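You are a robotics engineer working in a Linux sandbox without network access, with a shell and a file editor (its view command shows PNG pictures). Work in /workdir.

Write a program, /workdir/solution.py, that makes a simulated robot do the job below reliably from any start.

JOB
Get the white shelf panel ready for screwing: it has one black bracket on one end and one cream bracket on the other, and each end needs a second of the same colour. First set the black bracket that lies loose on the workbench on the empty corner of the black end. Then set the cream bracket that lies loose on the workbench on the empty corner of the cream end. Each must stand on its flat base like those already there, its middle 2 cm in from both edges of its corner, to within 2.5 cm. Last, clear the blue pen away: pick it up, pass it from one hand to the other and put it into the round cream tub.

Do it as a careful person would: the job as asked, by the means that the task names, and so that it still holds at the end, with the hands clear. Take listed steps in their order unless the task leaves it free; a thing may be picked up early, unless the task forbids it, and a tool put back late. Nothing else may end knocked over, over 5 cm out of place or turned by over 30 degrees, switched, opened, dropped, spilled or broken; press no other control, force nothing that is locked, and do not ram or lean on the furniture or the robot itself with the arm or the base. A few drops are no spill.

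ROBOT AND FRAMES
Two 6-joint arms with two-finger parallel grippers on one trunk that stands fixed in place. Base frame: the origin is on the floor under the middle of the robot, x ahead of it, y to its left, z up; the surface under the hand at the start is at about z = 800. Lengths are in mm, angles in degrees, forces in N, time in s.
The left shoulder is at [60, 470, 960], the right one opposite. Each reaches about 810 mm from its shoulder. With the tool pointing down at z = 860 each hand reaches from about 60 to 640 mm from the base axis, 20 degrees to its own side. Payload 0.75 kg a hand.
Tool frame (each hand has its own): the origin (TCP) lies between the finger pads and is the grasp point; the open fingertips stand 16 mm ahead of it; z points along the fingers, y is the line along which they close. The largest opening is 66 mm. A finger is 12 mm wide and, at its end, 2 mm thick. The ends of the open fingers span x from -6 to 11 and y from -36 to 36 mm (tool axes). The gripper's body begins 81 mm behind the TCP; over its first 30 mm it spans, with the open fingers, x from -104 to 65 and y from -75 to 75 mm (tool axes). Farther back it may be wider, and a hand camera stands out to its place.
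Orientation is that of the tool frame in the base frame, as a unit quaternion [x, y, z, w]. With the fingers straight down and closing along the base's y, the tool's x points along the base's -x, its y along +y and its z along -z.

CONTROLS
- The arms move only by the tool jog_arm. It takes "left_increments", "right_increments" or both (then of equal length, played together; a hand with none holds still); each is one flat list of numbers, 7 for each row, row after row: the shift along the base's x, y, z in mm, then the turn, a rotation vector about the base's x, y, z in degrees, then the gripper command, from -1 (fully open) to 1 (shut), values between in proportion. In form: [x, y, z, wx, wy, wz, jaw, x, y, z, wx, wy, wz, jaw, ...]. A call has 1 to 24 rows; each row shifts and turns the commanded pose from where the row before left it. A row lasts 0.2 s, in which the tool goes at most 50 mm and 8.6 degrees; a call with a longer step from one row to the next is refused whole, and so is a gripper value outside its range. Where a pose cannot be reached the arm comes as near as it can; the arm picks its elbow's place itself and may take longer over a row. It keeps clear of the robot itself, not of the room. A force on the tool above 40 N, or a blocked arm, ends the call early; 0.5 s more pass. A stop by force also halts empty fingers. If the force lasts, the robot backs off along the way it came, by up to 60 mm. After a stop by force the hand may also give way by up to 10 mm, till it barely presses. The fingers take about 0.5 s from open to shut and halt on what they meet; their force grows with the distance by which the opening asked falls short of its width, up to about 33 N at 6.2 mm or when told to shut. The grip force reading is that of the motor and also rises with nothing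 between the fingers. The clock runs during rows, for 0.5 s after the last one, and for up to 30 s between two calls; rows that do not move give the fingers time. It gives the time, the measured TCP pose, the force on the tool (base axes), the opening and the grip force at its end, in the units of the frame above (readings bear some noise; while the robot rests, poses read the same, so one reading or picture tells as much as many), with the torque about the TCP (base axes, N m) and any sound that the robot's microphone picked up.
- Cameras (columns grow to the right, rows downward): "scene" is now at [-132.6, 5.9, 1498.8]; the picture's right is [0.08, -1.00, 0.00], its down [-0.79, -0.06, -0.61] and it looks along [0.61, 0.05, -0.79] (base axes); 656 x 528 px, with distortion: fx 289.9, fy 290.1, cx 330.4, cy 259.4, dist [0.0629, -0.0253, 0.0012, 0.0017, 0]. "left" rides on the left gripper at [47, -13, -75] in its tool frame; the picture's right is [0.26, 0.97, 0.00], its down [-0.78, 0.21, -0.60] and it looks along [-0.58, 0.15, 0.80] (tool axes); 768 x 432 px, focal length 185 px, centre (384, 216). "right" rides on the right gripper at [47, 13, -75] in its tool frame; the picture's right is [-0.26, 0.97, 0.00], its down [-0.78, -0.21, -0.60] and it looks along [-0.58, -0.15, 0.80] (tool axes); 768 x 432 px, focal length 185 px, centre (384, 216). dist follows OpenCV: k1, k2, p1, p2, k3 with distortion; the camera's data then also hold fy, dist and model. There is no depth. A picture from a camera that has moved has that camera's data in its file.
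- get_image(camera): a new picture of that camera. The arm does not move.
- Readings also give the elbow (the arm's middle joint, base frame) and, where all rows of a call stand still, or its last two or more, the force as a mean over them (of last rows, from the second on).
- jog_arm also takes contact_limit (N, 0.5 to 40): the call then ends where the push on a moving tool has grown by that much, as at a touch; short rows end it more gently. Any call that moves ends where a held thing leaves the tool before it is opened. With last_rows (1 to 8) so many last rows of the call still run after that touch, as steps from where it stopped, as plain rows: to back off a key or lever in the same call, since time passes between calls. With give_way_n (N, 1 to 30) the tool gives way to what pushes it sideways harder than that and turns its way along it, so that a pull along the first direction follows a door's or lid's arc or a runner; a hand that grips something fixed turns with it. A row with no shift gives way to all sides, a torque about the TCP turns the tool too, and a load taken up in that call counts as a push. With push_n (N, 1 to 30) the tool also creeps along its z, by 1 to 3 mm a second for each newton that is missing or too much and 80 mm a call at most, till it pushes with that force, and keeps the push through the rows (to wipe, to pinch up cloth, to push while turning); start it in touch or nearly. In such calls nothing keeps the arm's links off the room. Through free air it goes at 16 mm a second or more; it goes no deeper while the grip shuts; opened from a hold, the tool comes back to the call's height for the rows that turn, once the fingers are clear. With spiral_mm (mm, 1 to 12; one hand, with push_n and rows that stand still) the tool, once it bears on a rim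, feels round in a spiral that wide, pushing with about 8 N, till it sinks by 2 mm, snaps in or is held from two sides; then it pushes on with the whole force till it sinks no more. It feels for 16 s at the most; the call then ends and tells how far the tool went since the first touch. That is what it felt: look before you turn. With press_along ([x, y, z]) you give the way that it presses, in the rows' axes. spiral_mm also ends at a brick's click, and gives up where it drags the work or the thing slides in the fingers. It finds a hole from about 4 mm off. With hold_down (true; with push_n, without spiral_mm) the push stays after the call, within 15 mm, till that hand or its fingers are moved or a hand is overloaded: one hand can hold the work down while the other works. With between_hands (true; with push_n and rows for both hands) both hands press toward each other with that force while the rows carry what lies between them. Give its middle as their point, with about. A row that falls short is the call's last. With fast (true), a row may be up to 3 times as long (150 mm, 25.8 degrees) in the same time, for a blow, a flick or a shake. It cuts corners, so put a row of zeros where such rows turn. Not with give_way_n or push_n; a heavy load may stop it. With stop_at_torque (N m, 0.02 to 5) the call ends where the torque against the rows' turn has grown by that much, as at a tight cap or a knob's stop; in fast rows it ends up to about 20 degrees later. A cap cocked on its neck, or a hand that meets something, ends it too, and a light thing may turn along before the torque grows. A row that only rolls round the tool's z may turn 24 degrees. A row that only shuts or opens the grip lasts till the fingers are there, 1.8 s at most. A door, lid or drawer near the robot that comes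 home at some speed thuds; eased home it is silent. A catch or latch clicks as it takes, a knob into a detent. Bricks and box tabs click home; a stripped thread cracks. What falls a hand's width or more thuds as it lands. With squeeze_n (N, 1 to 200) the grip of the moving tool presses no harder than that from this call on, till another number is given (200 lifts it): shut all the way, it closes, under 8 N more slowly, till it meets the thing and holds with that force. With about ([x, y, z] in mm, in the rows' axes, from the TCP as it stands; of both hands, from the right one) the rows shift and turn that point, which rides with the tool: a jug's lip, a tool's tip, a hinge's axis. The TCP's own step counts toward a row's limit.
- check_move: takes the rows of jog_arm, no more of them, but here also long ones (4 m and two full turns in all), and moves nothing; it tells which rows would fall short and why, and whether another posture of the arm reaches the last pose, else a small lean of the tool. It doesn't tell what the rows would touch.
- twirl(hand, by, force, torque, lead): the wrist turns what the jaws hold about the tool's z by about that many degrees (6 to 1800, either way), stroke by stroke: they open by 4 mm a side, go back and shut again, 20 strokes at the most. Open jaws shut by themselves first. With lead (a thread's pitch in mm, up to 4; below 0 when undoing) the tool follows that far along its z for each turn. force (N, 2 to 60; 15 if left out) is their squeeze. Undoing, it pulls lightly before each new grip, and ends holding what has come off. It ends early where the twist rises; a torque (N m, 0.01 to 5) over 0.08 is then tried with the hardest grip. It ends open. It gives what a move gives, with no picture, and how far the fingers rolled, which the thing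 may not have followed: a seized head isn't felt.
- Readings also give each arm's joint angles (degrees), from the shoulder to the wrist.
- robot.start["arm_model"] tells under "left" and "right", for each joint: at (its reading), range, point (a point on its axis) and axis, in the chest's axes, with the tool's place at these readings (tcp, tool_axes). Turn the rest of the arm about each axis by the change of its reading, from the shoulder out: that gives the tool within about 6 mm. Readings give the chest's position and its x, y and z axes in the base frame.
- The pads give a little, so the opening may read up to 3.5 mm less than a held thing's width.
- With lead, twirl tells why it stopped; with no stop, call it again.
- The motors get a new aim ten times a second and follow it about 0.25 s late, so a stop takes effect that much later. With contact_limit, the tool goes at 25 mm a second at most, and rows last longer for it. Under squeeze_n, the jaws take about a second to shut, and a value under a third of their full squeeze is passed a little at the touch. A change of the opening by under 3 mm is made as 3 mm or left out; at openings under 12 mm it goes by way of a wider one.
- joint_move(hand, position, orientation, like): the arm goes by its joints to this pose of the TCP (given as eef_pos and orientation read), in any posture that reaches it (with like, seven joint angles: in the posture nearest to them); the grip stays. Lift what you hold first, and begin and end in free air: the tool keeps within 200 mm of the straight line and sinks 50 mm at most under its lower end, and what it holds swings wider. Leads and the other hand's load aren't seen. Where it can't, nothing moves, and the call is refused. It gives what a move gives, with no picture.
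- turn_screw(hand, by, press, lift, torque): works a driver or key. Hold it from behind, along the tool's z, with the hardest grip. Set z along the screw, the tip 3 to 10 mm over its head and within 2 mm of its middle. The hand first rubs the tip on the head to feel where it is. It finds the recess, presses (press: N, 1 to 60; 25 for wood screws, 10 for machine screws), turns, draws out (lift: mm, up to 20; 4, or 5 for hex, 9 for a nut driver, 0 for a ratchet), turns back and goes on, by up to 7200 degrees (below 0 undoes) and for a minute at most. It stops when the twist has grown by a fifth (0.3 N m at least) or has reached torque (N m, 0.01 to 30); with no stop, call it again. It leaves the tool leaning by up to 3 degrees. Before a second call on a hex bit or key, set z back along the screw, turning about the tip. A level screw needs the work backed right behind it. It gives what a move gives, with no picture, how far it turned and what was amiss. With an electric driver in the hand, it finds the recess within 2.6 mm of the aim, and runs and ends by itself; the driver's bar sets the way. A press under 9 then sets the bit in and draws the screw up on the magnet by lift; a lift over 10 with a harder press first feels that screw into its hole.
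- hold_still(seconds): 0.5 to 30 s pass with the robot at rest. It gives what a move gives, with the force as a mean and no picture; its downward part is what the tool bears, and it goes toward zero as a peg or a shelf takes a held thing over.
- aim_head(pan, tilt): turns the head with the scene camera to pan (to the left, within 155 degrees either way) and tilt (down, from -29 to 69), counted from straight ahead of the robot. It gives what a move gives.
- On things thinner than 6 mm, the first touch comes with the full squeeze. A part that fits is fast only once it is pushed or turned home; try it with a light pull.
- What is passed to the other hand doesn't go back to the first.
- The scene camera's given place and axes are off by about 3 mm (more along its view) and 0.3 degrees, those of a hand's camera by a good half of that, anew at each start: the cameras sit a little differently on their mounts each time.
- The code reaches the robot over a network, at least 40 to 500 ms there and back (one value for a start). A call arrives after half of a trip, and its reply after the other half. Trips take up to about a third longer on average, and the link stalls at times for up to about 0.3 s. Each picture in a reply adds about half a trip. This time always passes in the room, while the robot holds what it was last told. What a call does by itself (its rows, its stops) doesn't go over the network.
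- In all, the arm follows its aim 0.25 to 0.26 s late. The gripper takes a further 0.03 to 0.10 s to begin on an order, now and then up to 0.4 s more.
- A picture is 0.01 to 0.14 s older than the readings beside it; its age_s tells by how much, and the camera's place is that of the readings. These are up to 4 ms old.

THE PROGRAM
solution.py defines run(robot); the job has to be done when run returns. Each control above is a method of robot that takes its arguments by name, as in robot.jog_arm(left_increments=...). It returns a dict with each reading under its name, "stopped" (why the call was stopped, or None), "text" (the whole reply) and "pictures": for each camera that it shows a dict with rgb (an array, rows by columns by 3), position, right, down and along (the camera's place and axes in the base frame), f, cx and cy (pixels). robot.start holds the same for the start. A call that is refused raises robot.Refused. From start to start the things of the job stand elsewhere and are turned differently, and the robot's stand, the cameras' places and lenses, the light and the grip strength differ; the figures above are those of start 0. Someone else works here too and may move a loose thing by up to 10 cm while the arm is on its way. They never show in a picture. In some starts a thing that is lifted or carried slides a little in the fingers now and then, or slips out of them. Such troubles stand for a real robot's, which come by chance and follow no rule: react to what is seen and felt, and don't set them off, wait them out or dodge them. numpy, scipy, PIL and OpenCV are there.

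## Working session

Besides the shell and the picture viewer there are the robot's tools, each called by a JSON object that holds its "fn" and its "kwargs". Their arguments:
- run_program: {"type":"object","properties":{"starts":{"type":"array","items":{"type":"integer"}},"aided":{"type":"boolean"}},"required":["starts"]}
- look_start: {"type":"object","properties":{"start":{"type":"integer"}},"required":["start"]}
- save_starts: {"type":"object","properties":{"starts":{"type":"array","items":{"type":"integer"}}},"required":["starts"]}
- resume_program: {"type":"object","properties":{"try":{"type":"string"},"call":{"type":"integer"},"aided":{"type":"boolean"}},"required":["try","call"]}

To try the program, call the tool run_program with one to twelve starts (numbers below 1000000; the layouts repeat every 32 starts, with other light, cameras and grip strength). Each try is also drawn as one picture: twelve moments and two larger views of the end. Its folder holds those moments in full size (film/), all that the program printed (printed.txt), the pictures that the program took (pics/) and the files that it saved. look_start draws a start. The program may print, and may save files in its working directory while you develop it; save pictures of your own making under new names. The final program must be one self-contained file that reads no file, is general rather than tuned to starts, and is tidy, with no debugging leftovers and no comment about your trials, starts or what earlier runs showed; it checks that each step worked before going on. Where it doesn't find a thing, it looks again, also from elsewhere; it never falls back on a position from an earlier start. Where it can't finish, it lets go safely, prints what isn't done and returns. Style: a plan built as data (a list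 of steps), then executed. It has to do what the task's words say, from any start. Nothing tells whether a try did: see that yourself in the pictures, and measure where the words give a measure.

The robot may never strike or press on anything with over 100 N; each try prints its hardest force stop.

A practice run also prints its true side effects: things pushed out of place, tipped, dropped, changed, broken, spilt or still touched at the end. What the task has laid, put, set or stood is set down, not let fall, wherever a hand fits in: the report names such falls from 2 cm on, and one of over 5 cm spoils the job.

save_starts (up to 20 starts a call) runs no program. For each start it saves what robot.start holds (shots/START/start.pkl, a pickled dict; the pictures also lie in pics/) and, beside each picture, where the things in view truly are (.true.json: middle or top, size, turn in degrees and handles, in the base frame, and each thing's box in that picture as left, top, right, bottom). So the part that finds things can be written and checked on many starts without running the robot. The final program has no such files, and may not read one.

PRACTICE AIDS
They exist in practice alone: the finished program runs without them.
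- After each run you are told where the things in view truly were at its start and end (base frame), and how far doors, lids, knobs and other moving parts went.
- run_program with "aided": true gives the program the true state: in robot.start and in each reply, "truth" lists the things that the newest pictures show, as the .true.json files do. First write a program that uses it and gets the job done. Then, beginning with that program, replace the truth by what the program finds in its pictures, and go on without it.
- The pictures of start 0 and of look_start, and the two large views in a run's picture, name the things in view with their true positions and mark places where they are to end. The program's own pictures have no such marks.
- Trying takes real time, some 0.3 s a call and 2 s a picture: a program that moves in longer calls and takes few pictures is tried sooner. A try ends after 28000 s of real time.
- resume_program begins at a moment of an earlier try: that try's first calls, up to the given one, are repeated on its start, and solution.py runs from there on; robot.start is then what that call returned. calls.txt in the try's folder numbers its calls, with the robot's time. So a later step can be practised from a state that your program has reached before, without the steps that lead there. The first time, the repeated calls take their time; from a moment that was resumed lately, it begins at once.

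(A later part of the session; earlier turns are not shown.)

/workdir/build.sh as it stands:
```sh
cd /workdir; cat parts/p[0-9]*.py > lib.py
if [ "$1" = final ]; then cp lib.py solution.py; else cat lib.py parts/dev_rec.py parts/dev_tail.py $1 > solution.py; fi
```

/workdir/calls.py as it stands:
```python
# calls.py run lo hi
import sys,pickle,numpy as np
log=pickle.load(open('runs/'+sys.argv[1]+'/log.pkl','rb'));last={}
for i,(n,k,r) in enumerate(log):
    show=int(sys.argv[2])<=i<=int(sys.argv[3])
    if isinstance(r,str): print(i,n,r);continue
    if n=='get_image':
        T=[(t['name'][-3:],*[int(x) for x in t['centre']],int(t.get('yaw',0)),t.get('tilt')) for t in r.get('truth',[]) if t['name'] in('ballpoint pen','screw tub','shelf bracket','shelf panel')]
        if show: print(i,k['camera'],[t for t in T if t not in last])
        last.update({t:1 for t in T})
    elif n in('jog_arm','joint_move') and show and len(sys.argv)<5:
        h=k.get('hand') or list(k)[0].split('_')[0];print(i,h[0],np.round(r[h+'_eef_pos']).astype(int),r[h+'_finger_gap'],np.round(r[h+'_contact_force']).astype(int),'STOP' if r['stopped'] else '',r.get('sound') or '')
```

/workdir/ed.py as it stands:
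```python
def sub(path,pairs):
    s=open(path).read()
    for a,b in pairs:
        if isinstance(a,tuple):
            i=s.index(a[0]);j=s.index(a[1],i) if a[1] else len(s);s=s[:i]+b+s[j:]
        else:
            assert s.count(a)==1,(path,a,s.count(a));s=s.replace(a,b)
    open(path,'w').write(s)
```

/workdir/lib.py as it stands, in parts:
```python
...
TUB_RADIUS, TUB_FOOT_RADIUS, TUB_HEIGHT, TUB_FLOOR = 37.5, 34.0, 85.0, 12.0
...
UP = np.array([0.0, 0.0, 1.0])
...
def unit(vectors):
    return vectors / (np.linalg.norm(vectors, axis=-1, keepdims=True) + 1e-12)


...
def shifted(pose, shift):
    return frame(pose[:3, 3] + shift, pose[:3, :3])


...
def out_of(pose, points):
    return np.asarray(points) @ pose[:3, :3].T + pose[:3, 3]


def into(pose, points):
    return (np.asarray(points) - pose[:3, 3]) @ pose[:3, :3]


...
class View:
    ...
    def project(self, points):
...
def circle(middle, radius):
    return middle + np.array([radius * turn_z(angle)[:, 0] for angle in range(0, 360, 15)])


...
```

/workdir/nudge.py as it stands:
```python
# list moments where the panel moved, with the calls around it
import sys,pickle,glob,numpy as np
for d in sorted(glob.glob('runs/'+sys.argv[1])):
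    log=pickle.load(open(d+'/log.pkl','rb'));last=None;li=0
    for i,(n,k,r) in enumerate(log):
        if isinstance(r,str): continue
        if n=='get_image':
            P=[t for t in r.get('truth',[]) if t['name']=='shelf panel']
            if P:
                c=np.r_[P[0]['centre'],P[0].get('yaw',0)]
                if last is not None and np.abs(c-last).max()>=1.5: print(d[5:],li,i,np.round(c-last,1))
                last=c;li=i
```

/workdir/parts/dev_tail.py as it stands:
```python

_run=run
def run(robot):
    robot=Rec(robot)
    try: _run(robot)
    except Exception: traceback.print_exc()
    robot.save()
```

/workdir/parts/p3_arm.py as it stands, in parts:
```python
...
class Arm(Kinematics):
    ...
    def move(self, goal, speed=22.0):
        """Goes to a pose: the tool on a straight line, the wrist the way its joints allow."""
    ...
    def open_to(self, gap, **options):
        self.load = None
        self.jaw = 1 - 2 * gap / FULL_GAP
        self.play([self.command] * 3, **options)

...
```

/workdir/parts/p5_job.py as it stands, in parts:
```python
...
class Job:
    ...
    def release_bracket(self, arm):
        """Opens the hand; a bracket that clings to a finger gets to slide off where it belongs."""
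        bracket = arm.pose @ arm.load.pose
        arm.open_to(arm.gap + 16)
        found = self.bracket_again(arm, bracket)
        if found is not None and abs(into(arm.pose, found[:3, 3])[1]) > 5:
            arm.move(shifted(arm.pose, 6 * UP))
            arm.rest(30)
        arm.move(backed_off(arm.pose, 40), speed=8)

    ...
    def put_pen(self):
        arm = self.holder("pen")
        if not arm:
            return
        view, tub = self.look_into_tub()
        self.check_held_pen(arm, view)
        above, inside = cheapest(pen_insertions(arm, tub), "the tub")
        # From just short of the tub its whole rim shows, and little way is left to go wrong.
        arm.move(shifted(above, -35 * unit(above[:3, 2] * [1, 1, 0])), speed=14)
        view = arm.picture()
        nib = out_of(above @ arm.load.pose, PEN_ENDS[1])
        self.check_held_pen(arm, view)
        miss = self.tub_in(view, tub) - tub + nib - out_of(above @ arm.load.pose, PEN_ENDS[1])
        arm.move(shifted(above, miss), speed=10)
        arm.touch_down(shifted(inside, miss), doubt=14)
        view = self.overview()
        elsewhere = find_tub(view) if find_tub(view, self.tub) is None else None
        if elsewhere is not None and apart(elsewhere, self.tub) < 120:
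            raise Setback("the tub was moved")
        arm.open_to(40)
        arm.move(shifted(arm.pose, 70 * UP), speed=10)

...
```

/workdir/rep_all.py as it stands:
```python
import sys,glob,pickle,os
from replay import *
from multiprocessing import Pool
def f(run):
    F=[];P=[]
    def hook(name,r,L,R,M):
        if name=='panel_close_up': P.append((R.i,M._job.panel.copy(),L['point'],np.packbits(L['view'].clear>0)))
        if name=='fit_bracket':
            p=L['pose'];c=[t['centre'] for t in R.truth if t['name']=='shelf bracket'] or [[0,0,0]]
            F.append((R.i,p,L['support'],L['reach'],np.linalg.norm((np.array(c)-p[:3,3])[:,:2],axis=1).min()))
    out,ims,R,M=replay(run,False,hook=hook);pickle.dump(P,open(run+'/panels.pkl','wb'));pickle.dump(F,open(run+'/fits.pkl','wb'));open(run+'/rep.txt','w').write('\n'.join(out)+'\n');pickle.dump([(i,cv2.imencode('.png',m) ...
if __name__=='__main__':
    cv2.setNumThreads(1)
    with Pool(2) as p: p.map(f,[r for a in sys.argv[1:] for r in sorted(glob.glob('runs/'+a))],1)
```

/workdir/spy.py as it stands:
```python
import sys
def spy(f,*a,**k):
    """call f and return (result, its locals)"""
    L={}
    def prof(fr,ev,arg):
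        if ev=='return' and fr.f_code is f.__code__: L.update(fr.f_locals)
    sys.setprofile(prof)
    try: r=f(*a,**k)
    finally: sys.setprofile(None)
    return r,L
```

```bash
cd /workdir && python calls.py 021_start35 18 46; echo; python calls.py 021_start78 82 104
```

```text
18 r [ 415 -391  817] 41.9 [ 2 -1 14]  
19 right []
20 r [ 416 -393  816] 18.9 [ 1 -5  9]  
21 r [ 416 -391  851] 18.9 [-3  0 -9]  
22 r [ 464 -332  849] 18.9 [-14  -6   3]  
23 r [ 473 -323  849] 18.9 [-14  -5   0]  
24 right [('ket', 472, -317, 843, 103, 7)]
25 r [ 456 -293  851] 18.9 [17  6 -3]  
26 r [ 457 -292  842] 18.9 [3 2 5]  
27 r [ 457 -292  839] 18.9 [1 2 5]  
28 r [ 457 -292  837] 18.9 [4 2 5]  
29 r [ 457 -293  835] 18.9 [3 1 6]  
30 r [ 457 -293  834] 18.9 [4 2 6]  
31 r [ 457 -293  831] 18.9 [4 3 5]  
32 r [ 457 -293  829] 18.9 [4 3 6]  
33 r [ 456 -293  827] 18.9 [3 1 6]  
34 r [ 457 -293  827] 18.9 [3 2 8]  
35 r [ 457 -293  826] 18.9 [1 1 8]  
36 r [ 458 -292  825] 18.9 [3 2 9]  
37 r [ 458 -292  824] 18.9 [ 2  2 13]  
38 r [ 456 -293  824] 18.9 [-2  0  1]  
39 r [ 456 -293  825] 34.3 [0 0 4]  
40 right [('ket', 449, -288, 819, 101, 0), ('ket', 523, -233, 819, -136, 0), ('nel', 377, -144, 805, -46, 0), ('ket', 239, -58, 820, -91, 0)]
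41 r [ 456 -294  829] 34.8 [-3 -1 -9]  
43 r [ 454 -294  867] 34.8 [-3 -1 -9]  
44 r [ 455 -294  868] 49.7 [-2 -1 -9]  
45 r [ 458 -308  882] 49.7 [-3 -2 -8]  
46 right [('ket', 239, -58, 819, -91, 0)]

82 l [449 102 845] 19.1 [-2  2 -8]  
83 l [323 133 852] 19.1 [ 13 -15  -3]  
84 left [('ket', 320, 123, 844, -107, 1)]
85 l [310 112 853] 19.1 [-9 15  0]  
86 l [309 112 842] 19.1 [0 1 5]  
87 l [309 111 840] 19.1 [-1  1  5]  
88 l [309 110 839] 19.1 [ 2 -3  5]  
89 l [309 111 837] 19.1 [ 2 -2  6]  
90 l [308 111 835] 19.1 [0 0 5]  
91 l [309 110 833] 19.1 [ 2 -3  5]  
92 l [309 110 830] 19.1 [ 1 -2  6]  
93 l [309 110 829] 19.1 [ 2 -4  6]  
94 l [309 110 827] 19.1 [2 0 7]  
95 l [309 110 827] 19.1 [ 4 -4 12]  
96 l [310 109 827] 19.1 [ 6 -7 16]  
97 l [310 109 827] 19.1 [ 5 -5  4]  
98 l [309 109 828] 34.7 [ 3 -2  5]  
99 left [('ket', 447, -184, 820, -176, 0), ('ket', 301, 100, 819, -106, 0), ('ket', 237, 43, 819, -90, 0), ('nel', 376, -40, 805, -45, 0), ('ket', 524, -126, 819, -135, 0)]
100 l [309 108 869] 35.1 [ -2   2 -10]  
101 l [309 108 871] 49.9 [ -1   2 -10]  
102 l [312 122 886] 49.9 [ 10 -16  -4]  
103 left [('ket', 447, -183, 819, -176, 0), ('ket', 300, 100, 819, -106, 0), ('ket', 236, 43, 819, -90, 0)]
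```

```bash
cd /workdir && python - <<'EOF'
from ed import sub
sub('parts/p5_job.py',[('''        bracket = arm.pose @ arm.load.pose
        arm.open_to(arm.gap + 16)
''','''        # A hand that still presses down would drag the panel along as it opens.
        arm.move(shifted(arm.pose, 2.5 * UP))
        bracket = arm.pose @ arm.load.pose
        arm.open_to(arm.gap + 16)
''')])
EOF
sh build.sh && python lint.py
```

```text
unused def run
[] 1548
```

{"fn": "run_program", "kwargs": {"starts": [99,35,46,104,78,100], "aided": true}}

```text
start 99: the program ran to its end; ended at 313 s after 202 calls; force stops 0; side effects: none; picture: runs/022_start99/film.png
truly, at the start (base frame, mm): shelf bracket middle [411.0, -385.0, 809.0], turned -168.0 degrees; shelf panel face top [382.0, -143.0, 810.0], turned -45.0 degrees; shelf bracket middle [453.0, -10.0, 809.0], turned -90.0 degrees; ballpoint pen middle [324.0, -277.0, 804.0], turned 95.0 degrees; screw tub middle [614.0, -59.0, 843.0], turned 178.0 degrees; screw box middle [364.0, 430.0, 828.0], turned -66.0 degrees; short screw middle [330.0, 464.0, 810.0], turned 80.0 degrees; short screw middle [332.0, 479.0, 810.0], turned -160.0 degrees; short screw middle [324.0, 484.0, 810.0], turned 51.0 degrees; short screw middle [323.0, 469.0, 810.0], turned 134.0 degrees; short screw middle [323.0, 494.0, 810.0], turned 48.0 degrees; short screw middle [316.0, 481.0, 810.0], turned -135.0 degrees; short screw middle [314.0, 489.0, 810.0], turned 72.0 degrees; short screw middle [321.0, 508.0, 810.0], turned 163.0 degrees; short screw middle [315.0, 503.0, 810.0], turned 178.0 degrees; notched plastic strip middle [414.0, 536.0, 801.0], turned -64.0 degrees
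truly, at the end (base frame, mm): shelf bracket middle [456.0, -286.0, 819.0], turned 106.0 degrees; shelf panel face top [383.0, -143.0, 810.0], turned -45.0 degrees; shelf bracket middle [312.0, -9.0, 819.0], turned -76.0 degrees; ballpoint pen middle [603.0, -53.0, 863.0], turned -59.0 degrees; screw tub middle [614.0, -59.0, 843.0], turned 178.0 degrees; screw box middle [364.0, 430.0, 828.0], turned -66.0 degrees; notched plastic strip middle [414.0, 536.0, 801.0], turned -64.0 degrees; plastic sliver middle [479.0, 401.0, 803.0], turned -61.0 degrees; pincers handle middle [448.0, 306.0, 804.0], turned to -0.0 degrees (shut 0.0, open 30.0); steel pincers middle [443.0, 292.0, 805.0], turned -155.0 degrees; crumpled paper wipe middle [435.0, 258.0, 812.0], its own corners [[419.0, 305.0, 808.0], [402.0, 200.0, 805.0], [475.0, 211.0, 813.0], [450.0, 318.0, 815.0]], 67% lying open; long drawer board middle [627.0, -603.0, 885.0], turned -6.0 degrees; long drawer board middle [627.0, -601.0, 875.0], turned -6.0 degrees; marking gauge strip middle [556.0, 296.0, 804.0], turned -102.0 degrees; long drawer board middle [629.0, -602.0, 865.0], turned -6.0 degrees; long drawer board middle [628.0, -598.0, 855.0], turned -6.0 degrees
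truly, parts that move: spray button slides from 0 (shut) to 4 (open) mm: -0 at the start, -0 to -0 on the way, -0 at the end; tape hook slides from 0 (shut) to 400 (open) mm: -0 at the start, -0 to -0 on the way, -0 at the end; pincers handle turns from 0 (shut) to 30 (open) degrees: -0 at the start, -0 to -0 on the way, -0 at the end; tape lock slides from 0 (shut) to 7 (open) mm: 0 at the start, 0 to 0 on the way, 0 at the end; battery release button slides from 0 (shut) to 4 (open) mm: -0 at the start, -0 to -0 on the way, -0 at the end
Setback: the black bracket is not where it was

start 35: the program ran to its end; ended at 325 s after 178 calls; force stops 0; side effects: none; picture: runs/022_start35/film.png
truly, at the start (base frame, mm): shelf bracket middle [411.0, -385.0, 809.0], turned -168.0 degrees; shelf panel face top [382.0, -143.0, 810.0], turned -45.0 degrees; shelf bracket middle [453.0, -10.0, 809.0], turned -90.0 degrees; ballpoint pen middle [324.0, -277.0, 804.0], turned 95.0 degrees; screw tub middle [614.0, -59.0, 843.0], turned 178.0 degrees; shelf bracket middle [242.0, -59.0, 819.0], turned -90.0 degrees; shelf panel middle [382.0, -143.0, 805.0], turned -45.0 degrees; crumpled paper wipe middle [435.0, 258.0, 812.0], its own corners [[419.0, 305.0, 808.0], [402.0, 200.0, 805.0], [475.0, 211.0, 813.0], [450.0, 318.0, 815.0]], 67% lying open; steel pincers middle [443.0, 292.0, 805.0], turned -155.0 degrees; pincers handle middle [448.0, 306.0, 804.0], turned to 0.0 degrees (shut 0.0, open 30.0); shelf bracket middle [529.0, -229.0, 819.0], turned -135.0 degrees; spray button middle [705.0, -9.0, 915.0], slid to -0.0 (shut 0.0, open 4.0); sprayer collar middle [705.0, -9.0, 898.0], turned 110.0 degrees
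truly, at the end (base frame, mm): shelf bracket middle [459.0, -288.0, 819.0], turned 102.0 degrees; shelf panel face top [383.0, -143.0, 810.0], turned -45.0 degrees; shelf bracket middle [313.0, -8.0, 819.0], turned -92.0 degrees; ballpoint pen middle [597.0, -51.0, 867.0], turned -65.0 degrees; screw tub middle [614.0, -59.0, 843.0], turned 178.0 degrees; screw box middle [364.0, 430.0, 828.0], turned -66.0 degrees; notched plastic strip middle [414.0, 536.0, 801.0], turned -64.0 degrees; plastic sliver middle [479.0, 401.0, 803.0], turned -61.0 degrees; pincers handle middle [448.0, 306.0, 804.0], turned to 0.0 degrees (shut 0.0, open 30.0); steel pincers middle [443.0, 292.0, 805.0], turned -155.0 degrees; crumpled paper wipe middle [435.0, 258.0, 812.0], its own corners [[419.0, 305.0, 808.0], [402.0, 200.0, 805.0], [475.0, 211.0, 813.0], [450.0, 318.0, 815.0]], 67% lying open; long drawer board middle [626.0, -603.0, 885.0], turned -6.0 degrees; long drawer board middle [626.0, -601.0, 875.0], turned -6.0 degrees; marking gauge strip middle [556.0, 296.0, 804.0], turned -102.0 degrees; long drawer board middle [628.0, -603.0, 865.0], turned -6.0 degrees; long drawer board middle [627.0, -599.0, 855.0], turned -6.0 degrees
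truly, parts that move: pincers handle turns from 0 (shut) to 30 (open) degrees: 0 at the start, 0 to 0 on the way, 0 at the end; spray button slides from 0 (shut) to 4 (open) mm: -0 at the start, -0 to -0 on the way, -0 at the end; tape hook slides from 0 (shut) to 400 (open) mm: -0 at the start, -0 to -0 on the way, -0 at the end; tape lock slides from 0 (shut) to 7 (open) mm: 0 at the start, 0 to 0 on the way, 0 at the end; battery release button slides from 0 (shut) to 4 (open) mm: -0 at the start, -0 to -0 on the way, -0 at the end

start 46: the program ran to its end; ended at 251 s after 169 calls; force stops 0; side effects: none; picture: runs/022_start46/film.png
truly, at the start (base frame, mm): shelf bracket middle [390.0, -316.0, 809.0], turned 171.0 degrees; shelf panel face top [382.0, -43.0, 810.0], turned -45.0 degrees; shelf bracket middle [453.0, 90.0, 809.0], turned -90.0 degrees; ballpoint pen middle [324.0, -177.0, 804.0], turned 95.0 degrees; screw tub middle [613.0, 155.0, 843.0], turned -177.0 degrees; shelf bracket middle [242.0, 41.0, 819.0], turned -90.0 degrees; shelf panel middle [382.0, -43.0, 805.0], turned -45.0 degrees; shelf bracket middle [529.0, -129.0, 819.0], turned -135.0 degrees; crumpled paper wipe middle [435.0, 357.0, 812.0], its own corners [[419.0, 405.0, 808.0], [402.0, 300.0, 805.0], [475.0, 311.0, 813.0], [450.0, 418.0, 815.0]], 67% lying open; wrist loop middle [669.0, -166.0, 803.0]; tape measure middle [671.0, -94.0, 818.0], turned 50.0 degrees; long drawer board middle [626.0, -504.0, 885.0], turned -6.0 degrees; long drawer board middle [626.0, -502.0, 875.0], turned -6.0 degrees; long drawer board middle [628.0, -503.0, 865.0], turned -6.0 degrees; steel pincers middle [443.0, 392.0, 805.0], turned -155.0 degrees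; pincers handle middle [448.0, 406.0, 804.0], turned to -0.0 degrees (shut 0.0, open 30.0)
truly, at the end (base frame, mm): shelf bracket middle [455.0, -187.0, 819.0], turned 98.0 degrees; shelf panel face top [382.0, -42.0, 810.0], turned -45.0 degrees; shelf bracket middle [308.0, 103.0, 819.0], turned -107.0 degrees; ballpoint pen middle [592.0, 156.0, 865.0], turned 32.0 degrees; screw tub middle [614.0, 155.0, 843.0], turned -177.0 degrees; screw box middle [365.0, 529.0, 828.0], turned -66.0 degrees; crumpled paper wipe middle [435.0, 357.0, 812.0], its own corners [[419.0, 405.0, 808.0], [402.0, 300.0, 805.0], [475.0, 311.0, 813.0], [450.0, 418.0, 815.0]], 67% lying open; pincers handle middle [448.0, 406.0, 804.0], turned to -0.0 degrees (shut 0.0, open 30.0); steel pincers middle [443.0, 392.0, 805.0], turned -155.0 degrees; plastic sliver middle [479.0, 501.0, 803.0], turned -61.0 degrees; notched plastic strip middle [414.0, 636.0, 801.0], turned -64.0 degrees; long drawer board middle [626.0, -504.0, 885.0], turned -6.0 degrees; long drawer board middle [626.0, -502.0, 875.0], turned -6.0 degrees; marking gauge strip middle [556.0, 396.0, 804.0], turned -102.0 degrees; long drawer board middle [628.0, -503.0, 865.0], turned -6.0 degrees; long drawer board middle [627.0, -499.0, 855.0], turned -6.0 degrees
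truly, parts that move: pincers handle turns from 0 (shut) to 30 (open) degrees: -0 at the start, -0 to -0 on the way, -0 at the end; spray button slides from 0 (shut) to 4 (open) mm: -0 at the start, -0 to -0 on the way, -0 at the end; tape hook slides from 0 (shut) to 400 (open) mm: -0 at the start, -0 to -0 on the way, -0 at the end; tape lock slides from 0 (shut) to 7 (open) mm: 0 at the start, 0 to 0 on the way, 0 at the end

start 104: the program ran to its end; ended at 259 s after 172 calls; force stops 0; side effects: none; picture: runs/022_start104/film.png
truly, at the start (base frame, mm): shelf bracket middle [429.0, -313.0, 809.0], turned 4.0 degrees; shelf panel face top [382.0, -43.0, 810.0], turned -45.0 degrees; shelf bracket middle [453.0, 90.0, 809.0], turned -90.0 degrees; ballpoint pen middle [324.0, -177.0, 804.0], turned 95.0 degrees; screw tub middle [641.0, 185.0, 843.0], turned 67.0 degrees; shelf bracket middle [242.0, 41.0, 819.0], turned -90.0 degrees; shelf panel middle [382.0, -43.0, 805.0], turned -45.0 degrees; shelf bracket middle [529.0, -129.0, 819.0], turned -135.0 degrees; crumpled paper wipe middle [435.0, 357.0, 812.0], its own corners [[419.0, 405.0, 808.0], [402.0, 300.0, 805.0], [475.0, 311.0, 813.0], [450.0, 418.0, 815.0]], 67% lying open; steel pincers middle [443.0, 392.0, 805.0], turned -155.0 degrees
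truly, at the end (base frame, mm): shelf bracket middle [459.0, -189.0, 819.0], turned -72.0 degrees; shelf panel face top [383.0, -43.0, 810.0], turned -45.0 degrees; shelf bracket middle [312.0, 99.0, 819.0], turned -104.0 degrees; ballpoint pen middle [625.0, 183.0, 862.0], turned 3.0 degrees; screw tub middle [641.0, 185.0, 843.0], turned 67.0 degrees; screw box middle [365.0, 529.0, 828.0], turned -66.0 degrees; crumpled paper wipe middle [435.0, 357.0, 812.0], its own corners [[419.0, 405.0, 808.0], [402.0, 300.0, 805.0], [475.0, 311.0, 813.0], [450.0, 418.0, 815.0]], 67% lying open; pincers handle middle [448.0, 406.0, 804.0], turned to 0.0 degrees (shut 0.0, open 30.0); steel pincers middle [443.0, 392.0, 805.0], turned -155.0 degrees; plastic sliver middle [479.0, 501.0, 803.0], turned -61.0 degrees; notched plastic strip middle [414.0, 636.0, 801.0], turned -64.0 degrees; long drawer board middle [626.0, -504.0, 885.0], turned -6.0 degrees; long drawer board middle [626.0, -502.0, 875.0], turned -6.0 degrees; marking gauge strip middle [556.0, 396.0, 804.0], turned -102.0 degrees; long drawer board middle [628.0, -503.0, 865.0], turned -6.0 degrees; long drawer board middle [627.0, -499.0, 855.0], turned -6.0 degrees
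truly, parts that move: pincers handle turns from 0 (shut) to 30 (open) degrees: 0 at the start, 0 to 0 on the way, 0 at the end; spray button slides from 0 (shut) to 4 (open) mm: -0 at the start, -0 to -0 on the way, -0 at the end; tape hook slides from 0 (shut) to 400 (open) mm: -0 at the start, -0 to -0 on the way, -0 at the end; tape lock slides from 0 (shut) to 7 (open) mm: 0 at the start, 0 to 0 on the way, 0 at the end

start 78: the program ran to its end; ended at 359 s after 190 calls; force stops 0; side effects: none; picture: runs/022_start78/film.png
truly, at the start (base frame, mm): shelf bracket middle [390.0, -316.0, 809.0], turned 171.0 degrees; shelf panel face top [382.0, -43.0, 810.0], turned -45.0 degrees; shelf bracket middle [453.0, 90.0, 809.0], turned -90.0 degrees; ballpoint pen middle [324.0, -177.0, 804.0], turned 95.0 degrees; screw tub middle [613.0, 155.0, 843.0], turned -177.0 degrees; shelf bracket middle [242.0, 41.0, 819.0], turned -90.0 degrees; shelf panel middle [382.0, -43.0, 805.0], turned -45.0 degrees; shelf bracket middle [529.0, -129.0, 819.0], turned -135.0 degrees; crumpled paper wipe middle [435.0, 357.0, 812.0], its own corners [[419.0, 405.0, 808.0], [402.0, 300.0, 805.0], [475.0, 311.0, 813.0], [450.0, 418.0, 815.0]], 67% lying open
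truly, at the end (base frame, mm): shelf bracket middle [453.0, -188.0, 819.0], turned 98.0 degrees; shelf panel face top [382.0, -43.0, 810.0], turned -45.0 degrees; shelf bracket middle [307.0, 96.0, 819.0], turned -107.0 degrees; ballpoint pen middle [594.0, 158.0, 864.0], turned 10.0 degrees; screw tub middle [613.0, 155.0, 843.0], turned -177.0 degrees; screw box middle [365.0, 529.0, 828.0], turned -66.0 degrees; crumpled paper wipe middle [435.0, 357.0, 812.0], its own corners [[419.0, 405.0, 808.0], [402.0, 300.0, 805.0], [475.0, 311.0, 813.0], [450.0, 418.0, 815.0]], 67% lying open; pincers handle middle [448.0, 406.0, 804.0], turned to -0.0 degrees (shut 0.0, open 30.0); steel pincers middle [443.0, 392.0, 805.0], turned -155.0 degrees; plastic sliver middle [479.0, 501.0, 803.0], turned -61.0 degrees; notched plastic strip middle [414.0, 636.0, 801.0], turned -64.0 degrees; long drawer board middle [626.0, -504.0, 885.0], turned -6.0 degrees; long drawer board middle [626.0, -502.0, 875.0], turned -6.0 degrees; marking gauge strip middle [556.0, 396.0, 804.0], turned -102.0 degrees; long drawer board middle [628.0, -503.0, 865.0], turned -6.0 degrees; long drawer board middle [627.0, -499.0, 855.0], turned -6.0 degrees
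truly, parts that move: pincers handle turns from 0 (shut) to 30 (open) degrees: -0 at the start, -0 to -0 on the way, -0 at the end; spray button slides from 0 (shut) to 4 (open) mm: -0 at the start, -0 to -0 on the way, -0 at the end; tape hook slides from 0 (shut) to 400 (open) mm: -0 at the start, -0 to -0 on the way, -0 at the end; tape lock slides from 0 (shut) to 7 (open) mm: 0 at the start, 0 to 0 on the way, 0 at the end
Setback: the black bracket is not where it was

start 100: the program ran to its end; ended at 316 s after 196 calls; force stops 0; side effects: none; picture: runs/022_start100/film.png
truly, at the start (base frame, mm): shelf bracket middle [314.0, -348.0, 809.0], turned 131.0 degrees; shelf panel face top [382.0, -93.0, 810.0], turned -45.0 degrees; shelf bracket middle [453.0, 40.0, 809.0], turned -90.0 degrees; ballpoint pen middle [324.0, -227.0, 804.0], turned 95.0 degrees; screw tub middle [590.0, 10.0, 843.0], turned -90.0 degrees; shelf bracket middle [242.0, -9.0, 819.0], turned -90.0 degrees; shelf panel middle [382.0, -93.0, 805.0], turned -45.0 degrees; shelf bracket middle [529.0, -179.0, 819.0], turned -135.0 degrees; long drawer board middle [626.0, -554.0, 885.0], turned -6.0 degrees; crumpled paper wipe middle [435.0, 307.0, 812.0], its own corners [[419.0, 355.0, 808.0], [402.0, 250.0, 805.0], [475.0, 261.0, 813.0], [450.0, 368.0, 815.0]], 67% lying open; long drawer board middle [626.0, -552.0, 875.0], turned -6.0 degrees; wrist loop middle [669.0, -216.0, 803.0]; long drawer board middle [628.0, -553.0, 865.0], turned -6.0 degrees; long drawer board middle [627.0, -549.0, 855.0], turned -6.0 degrees; long drawer board middle [630.0, -551.0, 845.0], turned -6.0 degrees; tape measure middle [671.0, -144.0, 818.0], turned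 50.0 degrees
truly, at the end (base frame, mm): shelf bracket middle [458.0, -233.0, 819.0], turned 99.0 degrees; shelf panel face top [382.0, -92.0, 810.0], turned -45.0 degrees; shelf bracket middle [309.0, 52.0, 819.0], turned -91.0 degrees; ballpoint pen middle [578.0, 11.0, 860.0], turned 13.0 degrees; screw tub middle [590.0, 10.0, 843.0], turned -90.0 degrees; screw box middle [365.0, 479.0, 828.0], turned -66.0 degrees; notched plastic strip middle [414.0, 586.0, 801.0], turned -64.0 degrees; plastic sliver middle [479.0, 451.0, 803.0], turned -61.0 degrees; pincers handle middle [448.0, 356.0, 804.0], turned to -0.0 degrees (shut 0.0, open 30.0); crumpled paper wipe middle [435.0, 307.0, 812.0], its own corners [[419.0, 355.0, 808.0], [402.0, 250.0, 805.0], [475.0, 261.0, 813.0], [450.0, 368.0, 815.0]], 67% lying open; steel pincers middle [443.0, 342.0, 805.0], turned -155.0 degrees; long drawer board middle [626.0, -554.0, 885.0], turned -6.0 degrees; long drawer board middle [626.0, -552.0, 875.0], turned -6.0 degrees; marking gauge strip middle [556.0, 346.0, 804.0], turned -102.0 degrees; long drawer board middle [628.0, -553.0, 865.0], turned -6.0 degrees; long drawer board middle [627.0, -549.0, 855.0], turned -6.0 degrees
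truly, parts that move: pincers handle turns from 0 (shut) to 30 (open) degrees: -0 at the start, -0 to -0 on the way, -0 at the end; spray button slides from 0 (shut) to 4 (open) mm: -0 at the start, -0 to -0 on the way, -0 at the end; tape hook slides from 0 (shut) to 400 (open) mm: -0 at the start, -0 to -0 on the way, -0 at the end; tape lock slides from 0 (shut) to 7 (open) mm: 0 at the start, 0 to 0 on the way, 0 at the end
Setback: the tub is not where it was
Setback: the tub is not where it was
```

```bash
cd /workdir; python nudge.py '022_*'; python calls.py 022_start100 140 200 t; cat ims.py; sed -n '/^def circle/,$p' parts/p2d_pen.py
```

```text
146 left [('pen', 513, 86, 993, -24, 5)]
148 left [('pen', 542, 25, 967, 8, 21)]
154 scene [('pen', 359, 468, 1067, 18, 29)]
156 left [('pen', 512, 87, 996, -24, 4)]
158 left [('pen', 540, 27, 969, 9, 25)]
164 scene [('pen', 359, 469, 1067, 19, 29)]
166 left [('pen', 511, 86, 995, -24, 4)]
168 left [('pen', 540, 27, 965, 10, 25)]
184 scene [('pen', 583, 10, 863, 13, 28)]
189 left [('pen', 578, 11, 860, 13, 34)]
194 scene []
# ims.py cols width run:call[,call..][:crop] ...   overlays if any, else raw pictures
import sys,pickle,cv2,numpy as np
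from replay import montage
o=[]
for a in sys.argv[3:]:
    run,calls,*crop=a.split(':');run='runs/'+run
    try: I=dict(pickle.load(open(run+'/ims.pkl','rb'))[::-1])
    except Exception: I={}
    log=None
    for c in calls.split(','):
        raw=c.endswith('r');c=int(c.rstrip('r'))
        if c in I and not raw: m=cv2.imdecode(I[c],1)
        else:
            log=log or pickle.load(open(run+'/log.pkl','rb'));m=np.ascontiguousarray(np.array(list(log[c][2]['pictures'].values())[0]['rgb'],np.uint8)[...,::-1])
        if crop: x,y,w=map(int,crop[0].split(','));m=m[y:y+w*9//16,x:x+w]
        o.append((c,m))
montage(o,int(sys.argv[1]),int(sys.argv[2]))
```

```bash
cd /workdir && grep -n "def find_tub" -B32 -A48 parts/p2d_pen.py | sed -n '20,100p'; python ims.py 2 640 022_start100:146r,148r,158r,168r
```

```text
93-        outward = unit(side * aside + lead * near)
94-        wall = (TUB_RADIUS - TUB_FOOT_RADIUS) * outward + TUB_HEIGHT * UP
95-        points.append(feet + TUB_FOOT_RADIUS * outward + np.arange(0.05, 1, 0.1)[:, None] * wall)
96-        tangents.append(np.repeat(wall / 10, 10, 1))
97-    return view.outline(np.concatenate(points, 1), np.concatenate(tangents, 1))
98-
99-
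100-def tub_support(view, feet):
101-    pixels, normals, lengths = tub_outline(view, feet)
102-    seen = (lengths * sample(view.clear, pixels)).sum(-1)
103-    return view.edge_support(pixels, normals, lengths) / np.maximum(seen, lengths.sum(-1) / 2)
104-
105-
106:def find_tub(view, near=None, level_doubt=2.0):
107-    """The middle of the tub's foot, whose level may be off by `level_doubt`; None if not seen."""
108-    grid = bench_grid(BENCH_Z)
109-    plain = (1 - woodiness(view)) * (np.ptp(view.tone, axis=2) < 0.45) * view.clear
110-    body = np.mean([view.read(plain, grid + [0, across, height])
111-                    for across in (-22, 0, 22) for height in (15, 45, 80)], 0)
112-    feet = grid[body > 0.45 if near is None else apart(grid, near) < 45]
113-    if not len(feet):
114-        return None
115-    support = np.concatenate([tub_support(view, batch)
116-                              for batch in np.array_split(feet, len(feet) // 3000 + 1)])
117-    rough = feet[support.argmax()]
118-    ways = np.array([[1, 0, 0], [0, 1, 0], unit(rough + TUB_HEIGHT * UP - view.eye)])
119-
120-    def score(values):
121-        return 100 * tub_support(view, rough + values @ ways)[0] - (values[2] / level_doubt) ** 2
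122-
123-    support, values = refine(score, [2, 2, level_doubt])
124-    return rough + values @ ways if support > (23 if near is None else 16) else None
125-
126-
127-def over_tub(view, tub):
128-    """The part of the picture where a pen that stands in the tub shows."""
129-    return view.zone(np.concatenate([circle(tub + TUB_HEIGHT * UP, TUB_RADIUS),
130-                                     circle(tub + PEN_LENGTH * UP, 1.7 * TUB_RADIUS)]))
131-
132-
133-def shows_pen_in_tub(view, tub):
134-    return (blueness(view) * over_tub(view, tub) > 0.2).sum() > 25
135-
```

View /workdir/tmp/a.png

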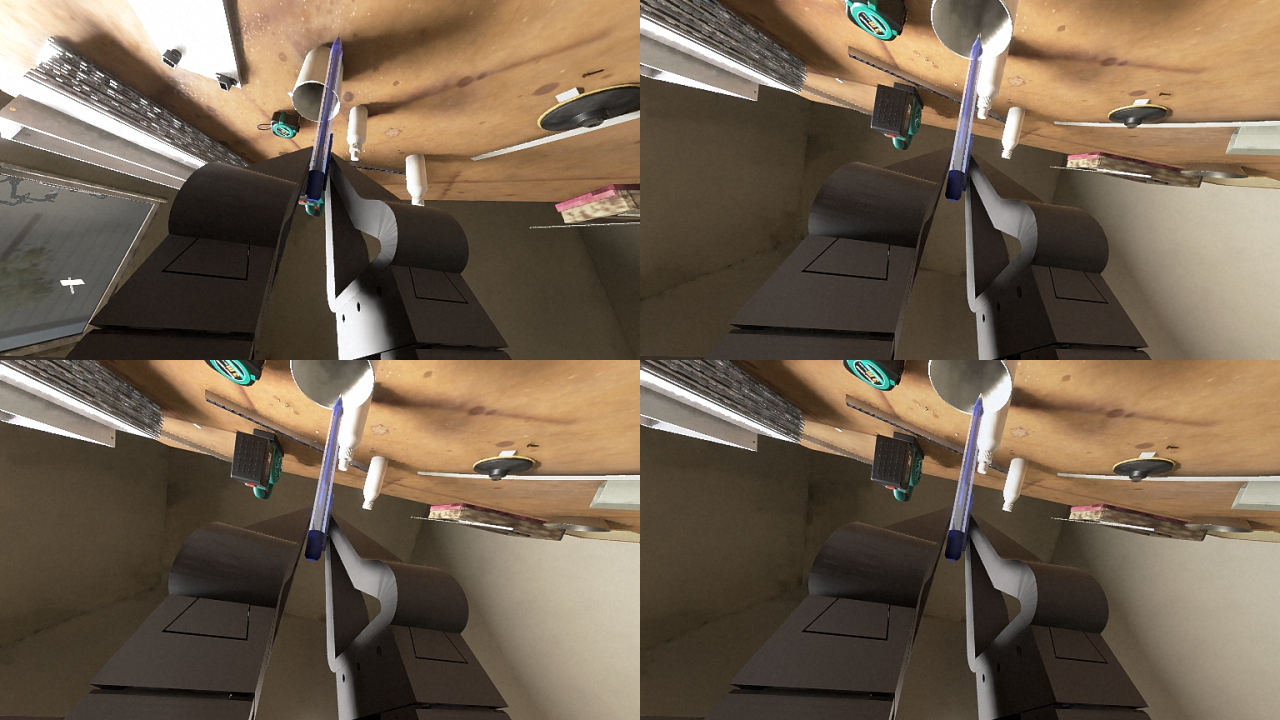

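```bash
cd /workdir && sed -n 1,75p parts/p2a_view.py; sed -n 78,98p parts/p2d_pen.py; cat replay.py | head -70
```

```text
# ---------------------------------------------------------------- cameras

class View:
    """One picture with the camera that took it."""

    FINGER_PARTS = (
        [(-3, 0, 18), (11, 0, 18), (11, 3, 18), (-19, 6, -57), (22, 6, -57), (22, 26, -57),
         (-19, 26, -57)],
        list(itertools.product((20, 30), (4, 26), (-57, -38))),
        list(itertools.product((-19, 22), (6, 27), (-80, -56))))

    def __init__(self, picture):
        self.rgb = np.asarray(picture["rgb"], np.float32)
        axes = np.array([picture["right"], picture["down"], picture["along"]]).T
        self.pose = frame(picture["position"], Rotation.from_matrix(axes).as_matrix())
        self.focal = np.array([picture["f"], picture.get("fy", picture["f"])])
        self.centre = np.array([picture["cx"], picture["cy"]])
        self.distortion = picture.get("dist", np.zeros(5))
        self.tone = np.log(cv2.GaussianBlur(self.rgb, (0, 0), 0.7) + 10)
        self.warmth = self.tone[..., 0] - self.tone[..., 2]
        self.clear = np.ones(self.rgb.shape[:2], np.float32)
        self.glare = ramp(self.rgb.min(2), 235, 250)
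        shade = np.dstack([np.exp(self.tone / 2) / 8, self.warmth / 2])
        down, right = np.gradient(shade, axis=(0, 1))
        self.contrast = np.dstack([(right * right).sum(2), (right * down).sum(2),
                                   (down * down).sum(2)])

    @property
    def eye(self):
        return self.pose[:3, 3]

    def zone(self, corners):
        """Per pixel: 1 in the part of the picture that these corners span."""
        outline = cv2.convexHull(self.project(corners).astype(np.int32))
        return cv2.fillConvexPoly(np.zeros_like(self.clear), outline, 1)

    def hide(self, corners):
        self.clear *= 1 - self.zone(corners)

    def hide_fingers(self, tool, gap):
        for part, side in itertools.product(self.FINGER_PARTS, (-1, 1)):
            self.hide(out_of(tool, (np.array(part) + [0, gap / 2, 0]) * [1, side, 1]))

    def project(self, points):
        local = into(self.pose, points)
        flat = local[..., :2] / np.maximum(local[..., 2:], 1)
        x, y = flat[..., 0], flat[..., 1]
        k1, k2, p1, p2, k3 = self.distortion
        r2 = np.minimum(x * x + y * y, 3)
        gain = 1 + r2 * (k1 + r2 * (k2 + r2 * k3))
        return np.stack([x * gain + 2 * p1 * x * y + p2 * (r2 + 2 * x * x),
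                         y * gain + 2 * p2 * x * y + p1 * (r2 + 2 * y * y)],
                        -1) * self.focal + self.centre

    def rays(self, pixels):
        flat = (np.reshape(pixels, (-1, 1, 2)) - self.centre) / self.focal
        flat = cv2.undistortPoints(flat, np.eye(3), np.array(self.distortion, float))[:, 0]
        return unit(np.c_[flat, np.ones(len(flat))] @ self.pose[:3, :3].T)

    def on_level(self, pixels, z):
        rays = self.rays(pixels)
        return self.eye + rays * (z - self.eye[2]) / np.minimum(rays[:, 2:], -1e-3)

    def level_map(self, z):
        """For each pixel, the point that it shows on a level."""
        rows, columns = np.indices(self.clear.shape)
        return self.on_level(np.stack([columns, rows], -1), z).reshape(self.rgb.shape)

    def scale_at(self, point):
        """Pixels per mm."""
        return self.outline(point, self.pose[:3, 0])[2]

    def read(self, image, points):
        """An image's values where the points appear."""

def tub_outline(view, feet):
    """The edges of a tub that stands on each of these places."""
    feet = np.reshape(feet, (-1, 1, 3))
    near = unit((view.eye - feet) * [1, 1, 0])
    aside = np.cross(UP, near)
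    points, tangents = [], []
    for radius, height, half_arc in ((TUB_RADIUS, TUB_HEIGHT, 175), (TUB_FOOT_RADIUS, 0, 70),
                                     (TUB_RADIUS - 3, TUB_HEIGHT, 175)):
        angles = np.radians(np.arange(-half_arc, half_arc + 1, 10))[:, None]
        points.append(feet + height * UP
                      + radius * (np.cos(angles) * near + np.sin(angles) * aside))
        tangents.append(radius * np.radians(10) * (np.cos(angles) * aside - np.sin(angles) * near))
    lead = TUB_RADIUS / np.linalg.norm((view.eye - feet)[..., :2], axis=-1, keepdims=True)
    for side in (-1, 1):
        outward = unit(side * aside + lead * near)
        wall = (TUB_RADIUS - TUB_FOOT_RADIUS) * outward + TUB_HEIGHT * UP
        points.append(feet + TUB_FOOT_RADIUS * outward + np.arange(0.05, 1, 0.1)[:, None] * wall)
        tangents.append(np.repeat(wall / 10, 10, 1))
    return view.outline(np.concatenate(points, 1), np.concatenate(tangents, 1))

"""replay.py RUN [v] : replays the run's own solution against its log, printing measurements; tmp/r_*.png overlays"""
import sys,pickle,types,numpy as np,cv2,glob,os
from spy import spy
np.set_printoptions(precision=1,suppress=True,linewidth=220)
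class End(BaseException): pass
class Fake:
    class Refused(Exception): pass
    def __init__(s,log): s.log=[l for l in log if l[0]!='note']; s.start=log[0][2]; s.i=0; s.truth=[]
    def __getattr__(s,n):
        def g(**kw):
            s.i+=1
            if s.i>=len(s.log) or s.log[s.i][0]!=n: print('DIVERGED',s.i,n); raise End
            r=s.log[s.i][2]
            if isinstance(r,str): raise s.Refused(r)
            if n=='get_image': s.truth=r.get('truth',[])
            return r
        return g
def replay(run,verbose=True,src=None,hook=None):
    M=types.ModuleType('m');T=open(src or run+'/solution.py').read();exec(T.split('import pickle, traceback')[0]+('\n#'+T.split('# dev: provoke')[1] if '# dev: provoke' in T else ''),M.__dict__)
    R=Fake(pickle.load(open(run+'/log.pkl','rb')));out=[];ims=[]
    def tr(name,p):
        c=[t for t in R.truth if t['name']==name and 'centre' in t]
        return (p-min(c,key=lambda t:np.linalg.norm(p-t['centre']))['centre']).round(0) if c else ''
    def show(v,pts,label):
        im=np.ascontiguousarray(v.rgb[...,::-1].astype(np.uint8))
        for p in pts:
            if np.abs(p).max()<2000: cv2.circle(im,tuple(p.round().astype(int).tolist()),1,(0,255,0),-1)
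        cv2.putText(im,f'{R.i} {label}',(5,28),0,1,(0,255,255),2);ims.append((R.i,im))
    def wrap(name,rep,owner=None):
        owner=owner or M;f=getattr(owner,name)
        def g(*a,**k):
            L={};old=sys.getprofile()
            def prof(fr,ev,arg):
                if ev=='return' and fr.f_code is f.__code__: L.update(fr.f_locals)
            sys.setprofile(prof);r=None
            try: r=f(*a,**k);return r
            finally:
                sys.setprofile(None)
                try: t=rep(r,L)
                except Exception as e: t='?'+repr(e)
                if hook: hook(name,r,L,R,M)
                if t is not None:
                    out.append(f'{R.i} {name} {t}')
                    if verbose: print(out[-1])
                sys.setprofile(old)
        setattr(owner,name,g)
    def r_br(r,L):
        p=L['pose'];v=L['view'];show(v,v.project(M.out_of(p,M.BRACKET.edges_seen_from(M.into(p,v.eye))[0][::2])),'br')
        return f"sup {L['support']:.0f} {M.bracket_colour(v,p)} up={int(M.stands(p))} yaw {M.bearing(p[:3,0]):.0f} d {p[:3,3]-L['near']} err {tr('shelf bracket',p[:3,3])}"
    def r_pa(r,L):
        v=L['view'];p=L['panel'];h=np.array([[1,1,0],[1,-1,0],[-1,-1,0],[-1,1,0],[1,1,0]])*[175,68.5,0]
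        show(v,v.project(M.out_of(p,np.concatenate([np.linspace(a,b,30) for a,b in zip(h,h[1:])]))),'panel')
        return f"n {L['fitting']} rot {M.turn_vector(p[:3,:3])}"
    def r_pen(r,L):
        p=L['corrected'](L['fit'].x) if 'fit' in L else L['pen']
        for v in L['views']: show(v,v.project(M.out_of(p,np.linspace(*M.PEN_ENDS,12))),'pen')
        return f"x {L['fit'].x*L['spread']} res {np.abs(L['fit'].fun).max():.1f} ends {[s[1].astype(int).tolist() for s in L['streaks']]} err {tr('ballpoint pen',p[:3,3])}" if 'fit' in L else 'unseen'
    def r_tub(r,L):
        if 'ways' not in L: return 'none'
        p=L['rough']+L['values']@L['ways'];show(L['view'],M.tub_outline(L['view'],p)[0][0][::2],'tub')
        return f"sup {L['support']:.0f} {p} err {tr('screw tub',p+[0,0,43])}"
    wrap('fit_bracket',r_br);wrap('panel_close_up',r_pa);wrap('fit_pen',r_pen);wrap('find_tub',r_tub)
    wrap('shows_pen_in_tub',lambda r,L:f"{(M.blueness(L['view'])*M.over_tub(L['view'],L['tub'])>.2).sum()}")
    wrap('corner_marks',lambda r,L:f'{r[0][0]:.2f} {(r[1]-L["corners"])[0,:2]}' if len(r[0])==1 else None);wrap('cheapest',lambda r,L:f"{L['what']} {L['cost']:.1f}")
    wrap('touch_down',lambda r,L:f"{np.array(L['levels'])-L['goal'][2,3]} xy {L['self'].pose[:2,3]-L['goal'][:2,3]}",M.Arm)
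    wrap('grip',lambda r,L:f"{L['self'].side} gap {L['self'].gap} held {L['pose'][:3,3]} q {L['self'].joints.round()} tilt {np.degrees(np.arccos(-L['self'].pose[2,2])):.0f}",M.Arm)
    M.print=lambda *a:(out.append(f'{R.i} >>> {a[0]}'),verbose and print(out[-1]))
    i0=M.Job.__init__
    def init(s,r): M._job=s;i0(s,r)
    M.Job.__init__=init
```

```bash
cd /workdir && OMP_NUM_THREADS=1 timeout 550 python rep_all.py '022_*' >/dev/null 2>&1; for d in runs/01[5-7]_* runs/02[0-2]_*; do [ -f $d/rep.txt ] && echo -n "$(basename $d | sed s/_start/:/)=$(grep -A4 'cheapest the tub' $d/rep.txt | grep find_tub | head -1| sed -E 's/.*sup ([0-9]+).*/\1/') "; done; echo; grep -E "tub" runs/022_start100/rep.txt; grep -E ">>>|fit_br" runs/022_start99/rep.txt | head -12
```

```text
015:45= 015:47=29 015:49=32 015:50=41 015:51=33 015:64=41 015:65=34 015:66=25 016:67=24 016:68=30 016:69=35 016:70=36 016:71=29 016:72=43 016:73=35 016:75=38 016:76=19 016:77=30 016:81=33 016:82=38 017:110=26 017:111=21 017:113=26 017:114=40 017:115=35 017:74=27 017:78=30 017:79=23 017:80=25 017:82=37 017:83=27 017:96=40 020:100=22 020:114=41 020:74=25 020:77=21 020:78=21 020:80=30 020:97=42 020:98=21 020:99=23 021:101=30 021:104=42 021:105=29 021:109=19 021:35=17 021:46=35 021:78=36 021:99=26 022:100=15 022:104=44 022:35=29 022:46=33 022:78=37 022:99=29 
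97 find_tub sup 39 [591.7  15.6 800. ] err [ 2.  6. -0.]
146 find_tub sup 33 [595.3   0.4 802.8] err [  5. -10.   3.]
146 cheapest the tub 15.4
148 find_tub sup 15 [595.1 -10.3 799. ] err [  5. -20.  -1.]
148 >>> Setback: the tub is not where it was
154 find_tub sup 40 [590.9  16.6 800. ] err [ 1.  7. -0.]
156 find_tub sup 31 [596.4  -0.5 805.1] err [  6. -10.   5.]
156 cheapest the tub 15.9
158 find_tub sup 16 [588.6  -3.5 804.2] err [ -1. -13.   4.]
158 >>> Setback: the tub is not where it was
164 find_tub sup 40 [590.3  15.1 800. ] err [ 0.  5. -0.]
166 find_tub sup 30 [595.5   0.1 803.4] err [  6. -10.   3.]
166 cheapest the tub 15.7
168 find_tub sup 21 [583.1  -5.2 806.2] err [ -7. -15.   6.]
184 find_tub sup 11 [588.  -15.2 800. ] err [ -2. -25.  -0.]
184 find_tub sup 18 [376.9 260.3 799.7] err [-213.  250.   -0.]
189 find_tub sup 37 [596.5  -0.6 802.4] err [  6. -11.   2.]
189 shows_pen_in_tub 123
10 fit_bracket sup 90 black up=1 yaw 11 d [  5.1 -18.5  -2.1] err [ -4. -24.  -2.]
13 fit_bracket sup 83 black up=1 yaw 12 d [ 0.4 13.2 -4.7] err [ -4. -11.  -4.]
17 fit_bracket sup -34 cream up=1 yaw -92 d [ 6.1 16.5 -1.8] err [53. 62. -6.]
17 >>> Setback: the black bracket is not where it was
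28 fit_bracket sup 97 black up=1 yaw 14 d [  0.5 -19.8  -2. ] err [ -7. -23.  -2.]
31 fit_bracket sup 97 black up=1 yaw 17 d [ 2.7 14.3 -8.4] err [-4. -9. -8.]
35 fit_bracket sup 90 black up=1 yaw 16 d [2.2 3.5 2.9] err [-2. -5. -5.]
37 fit_bracket sup 86 black up=1 yaw 17 d [0.3 2.9 3.4] err [-1. -2. -2.]
58 fit_bracket sup 101 black up=1 yaw -74 d [-0.6 -1.4 -4.1] err [-1. -5. -8.]
62 fit_bracket sup 126 black up=1 yaw -74 d [-1.3 -5.  -1.5] err [-1. -9. -6.]
74 fit_bracket sup 120 cream up=1 yaw 90 d [18.3 -9.8 -4.8] err [  9. -22.  -4.]
77 fit_bracket sup 128 cream up=1 yaw 90 d [-5.4 10.8 -6.6] err [  4. -11.  -6.]
```

```bash
cd /workdir && A=""; for d in 021_start35 021_start109 016_start76 020_start77 020_start78 017_start111; do c=$(grep -A4 'cheapest the tub' runs/$d/rep.txt | grep find_tub | head -1 | cut -d' ' -f1); A="$A $d:$c:200,0,400"; done; python ims.py 3 420 $A
```

```text
(no output)
```

View /workdir/tmp/a.png

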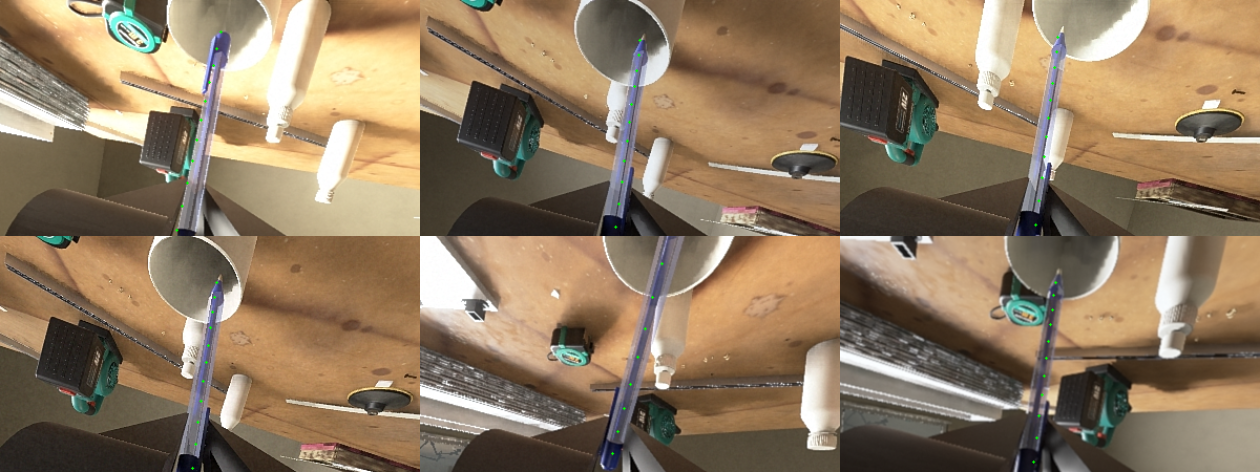

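```bash
cd /workdir && python - <<'EOF'
from ed import sub
sub('parts/p5_job.py',[('''        arm.move(shifted(above, -35 * unit(above[:3, 2] * [1, 1, 0])), speed=14)
''','''        rim = circle(tub + TUB_HEIGHT * UP, TUB_RADIUS + 20)
        for way in range(35, 106, 10):
            look = shifted(above, -way * unit(above[:3, 2] * [1, 1, 0]))
            if view.project(out_of(arm.pose, into(look, rim))).min() > 0:
                break
        arm.move(look, speed=14)
''')])
EOF
sh build.sh && python lint.py
```

```text
unused def run
[] 1553
```

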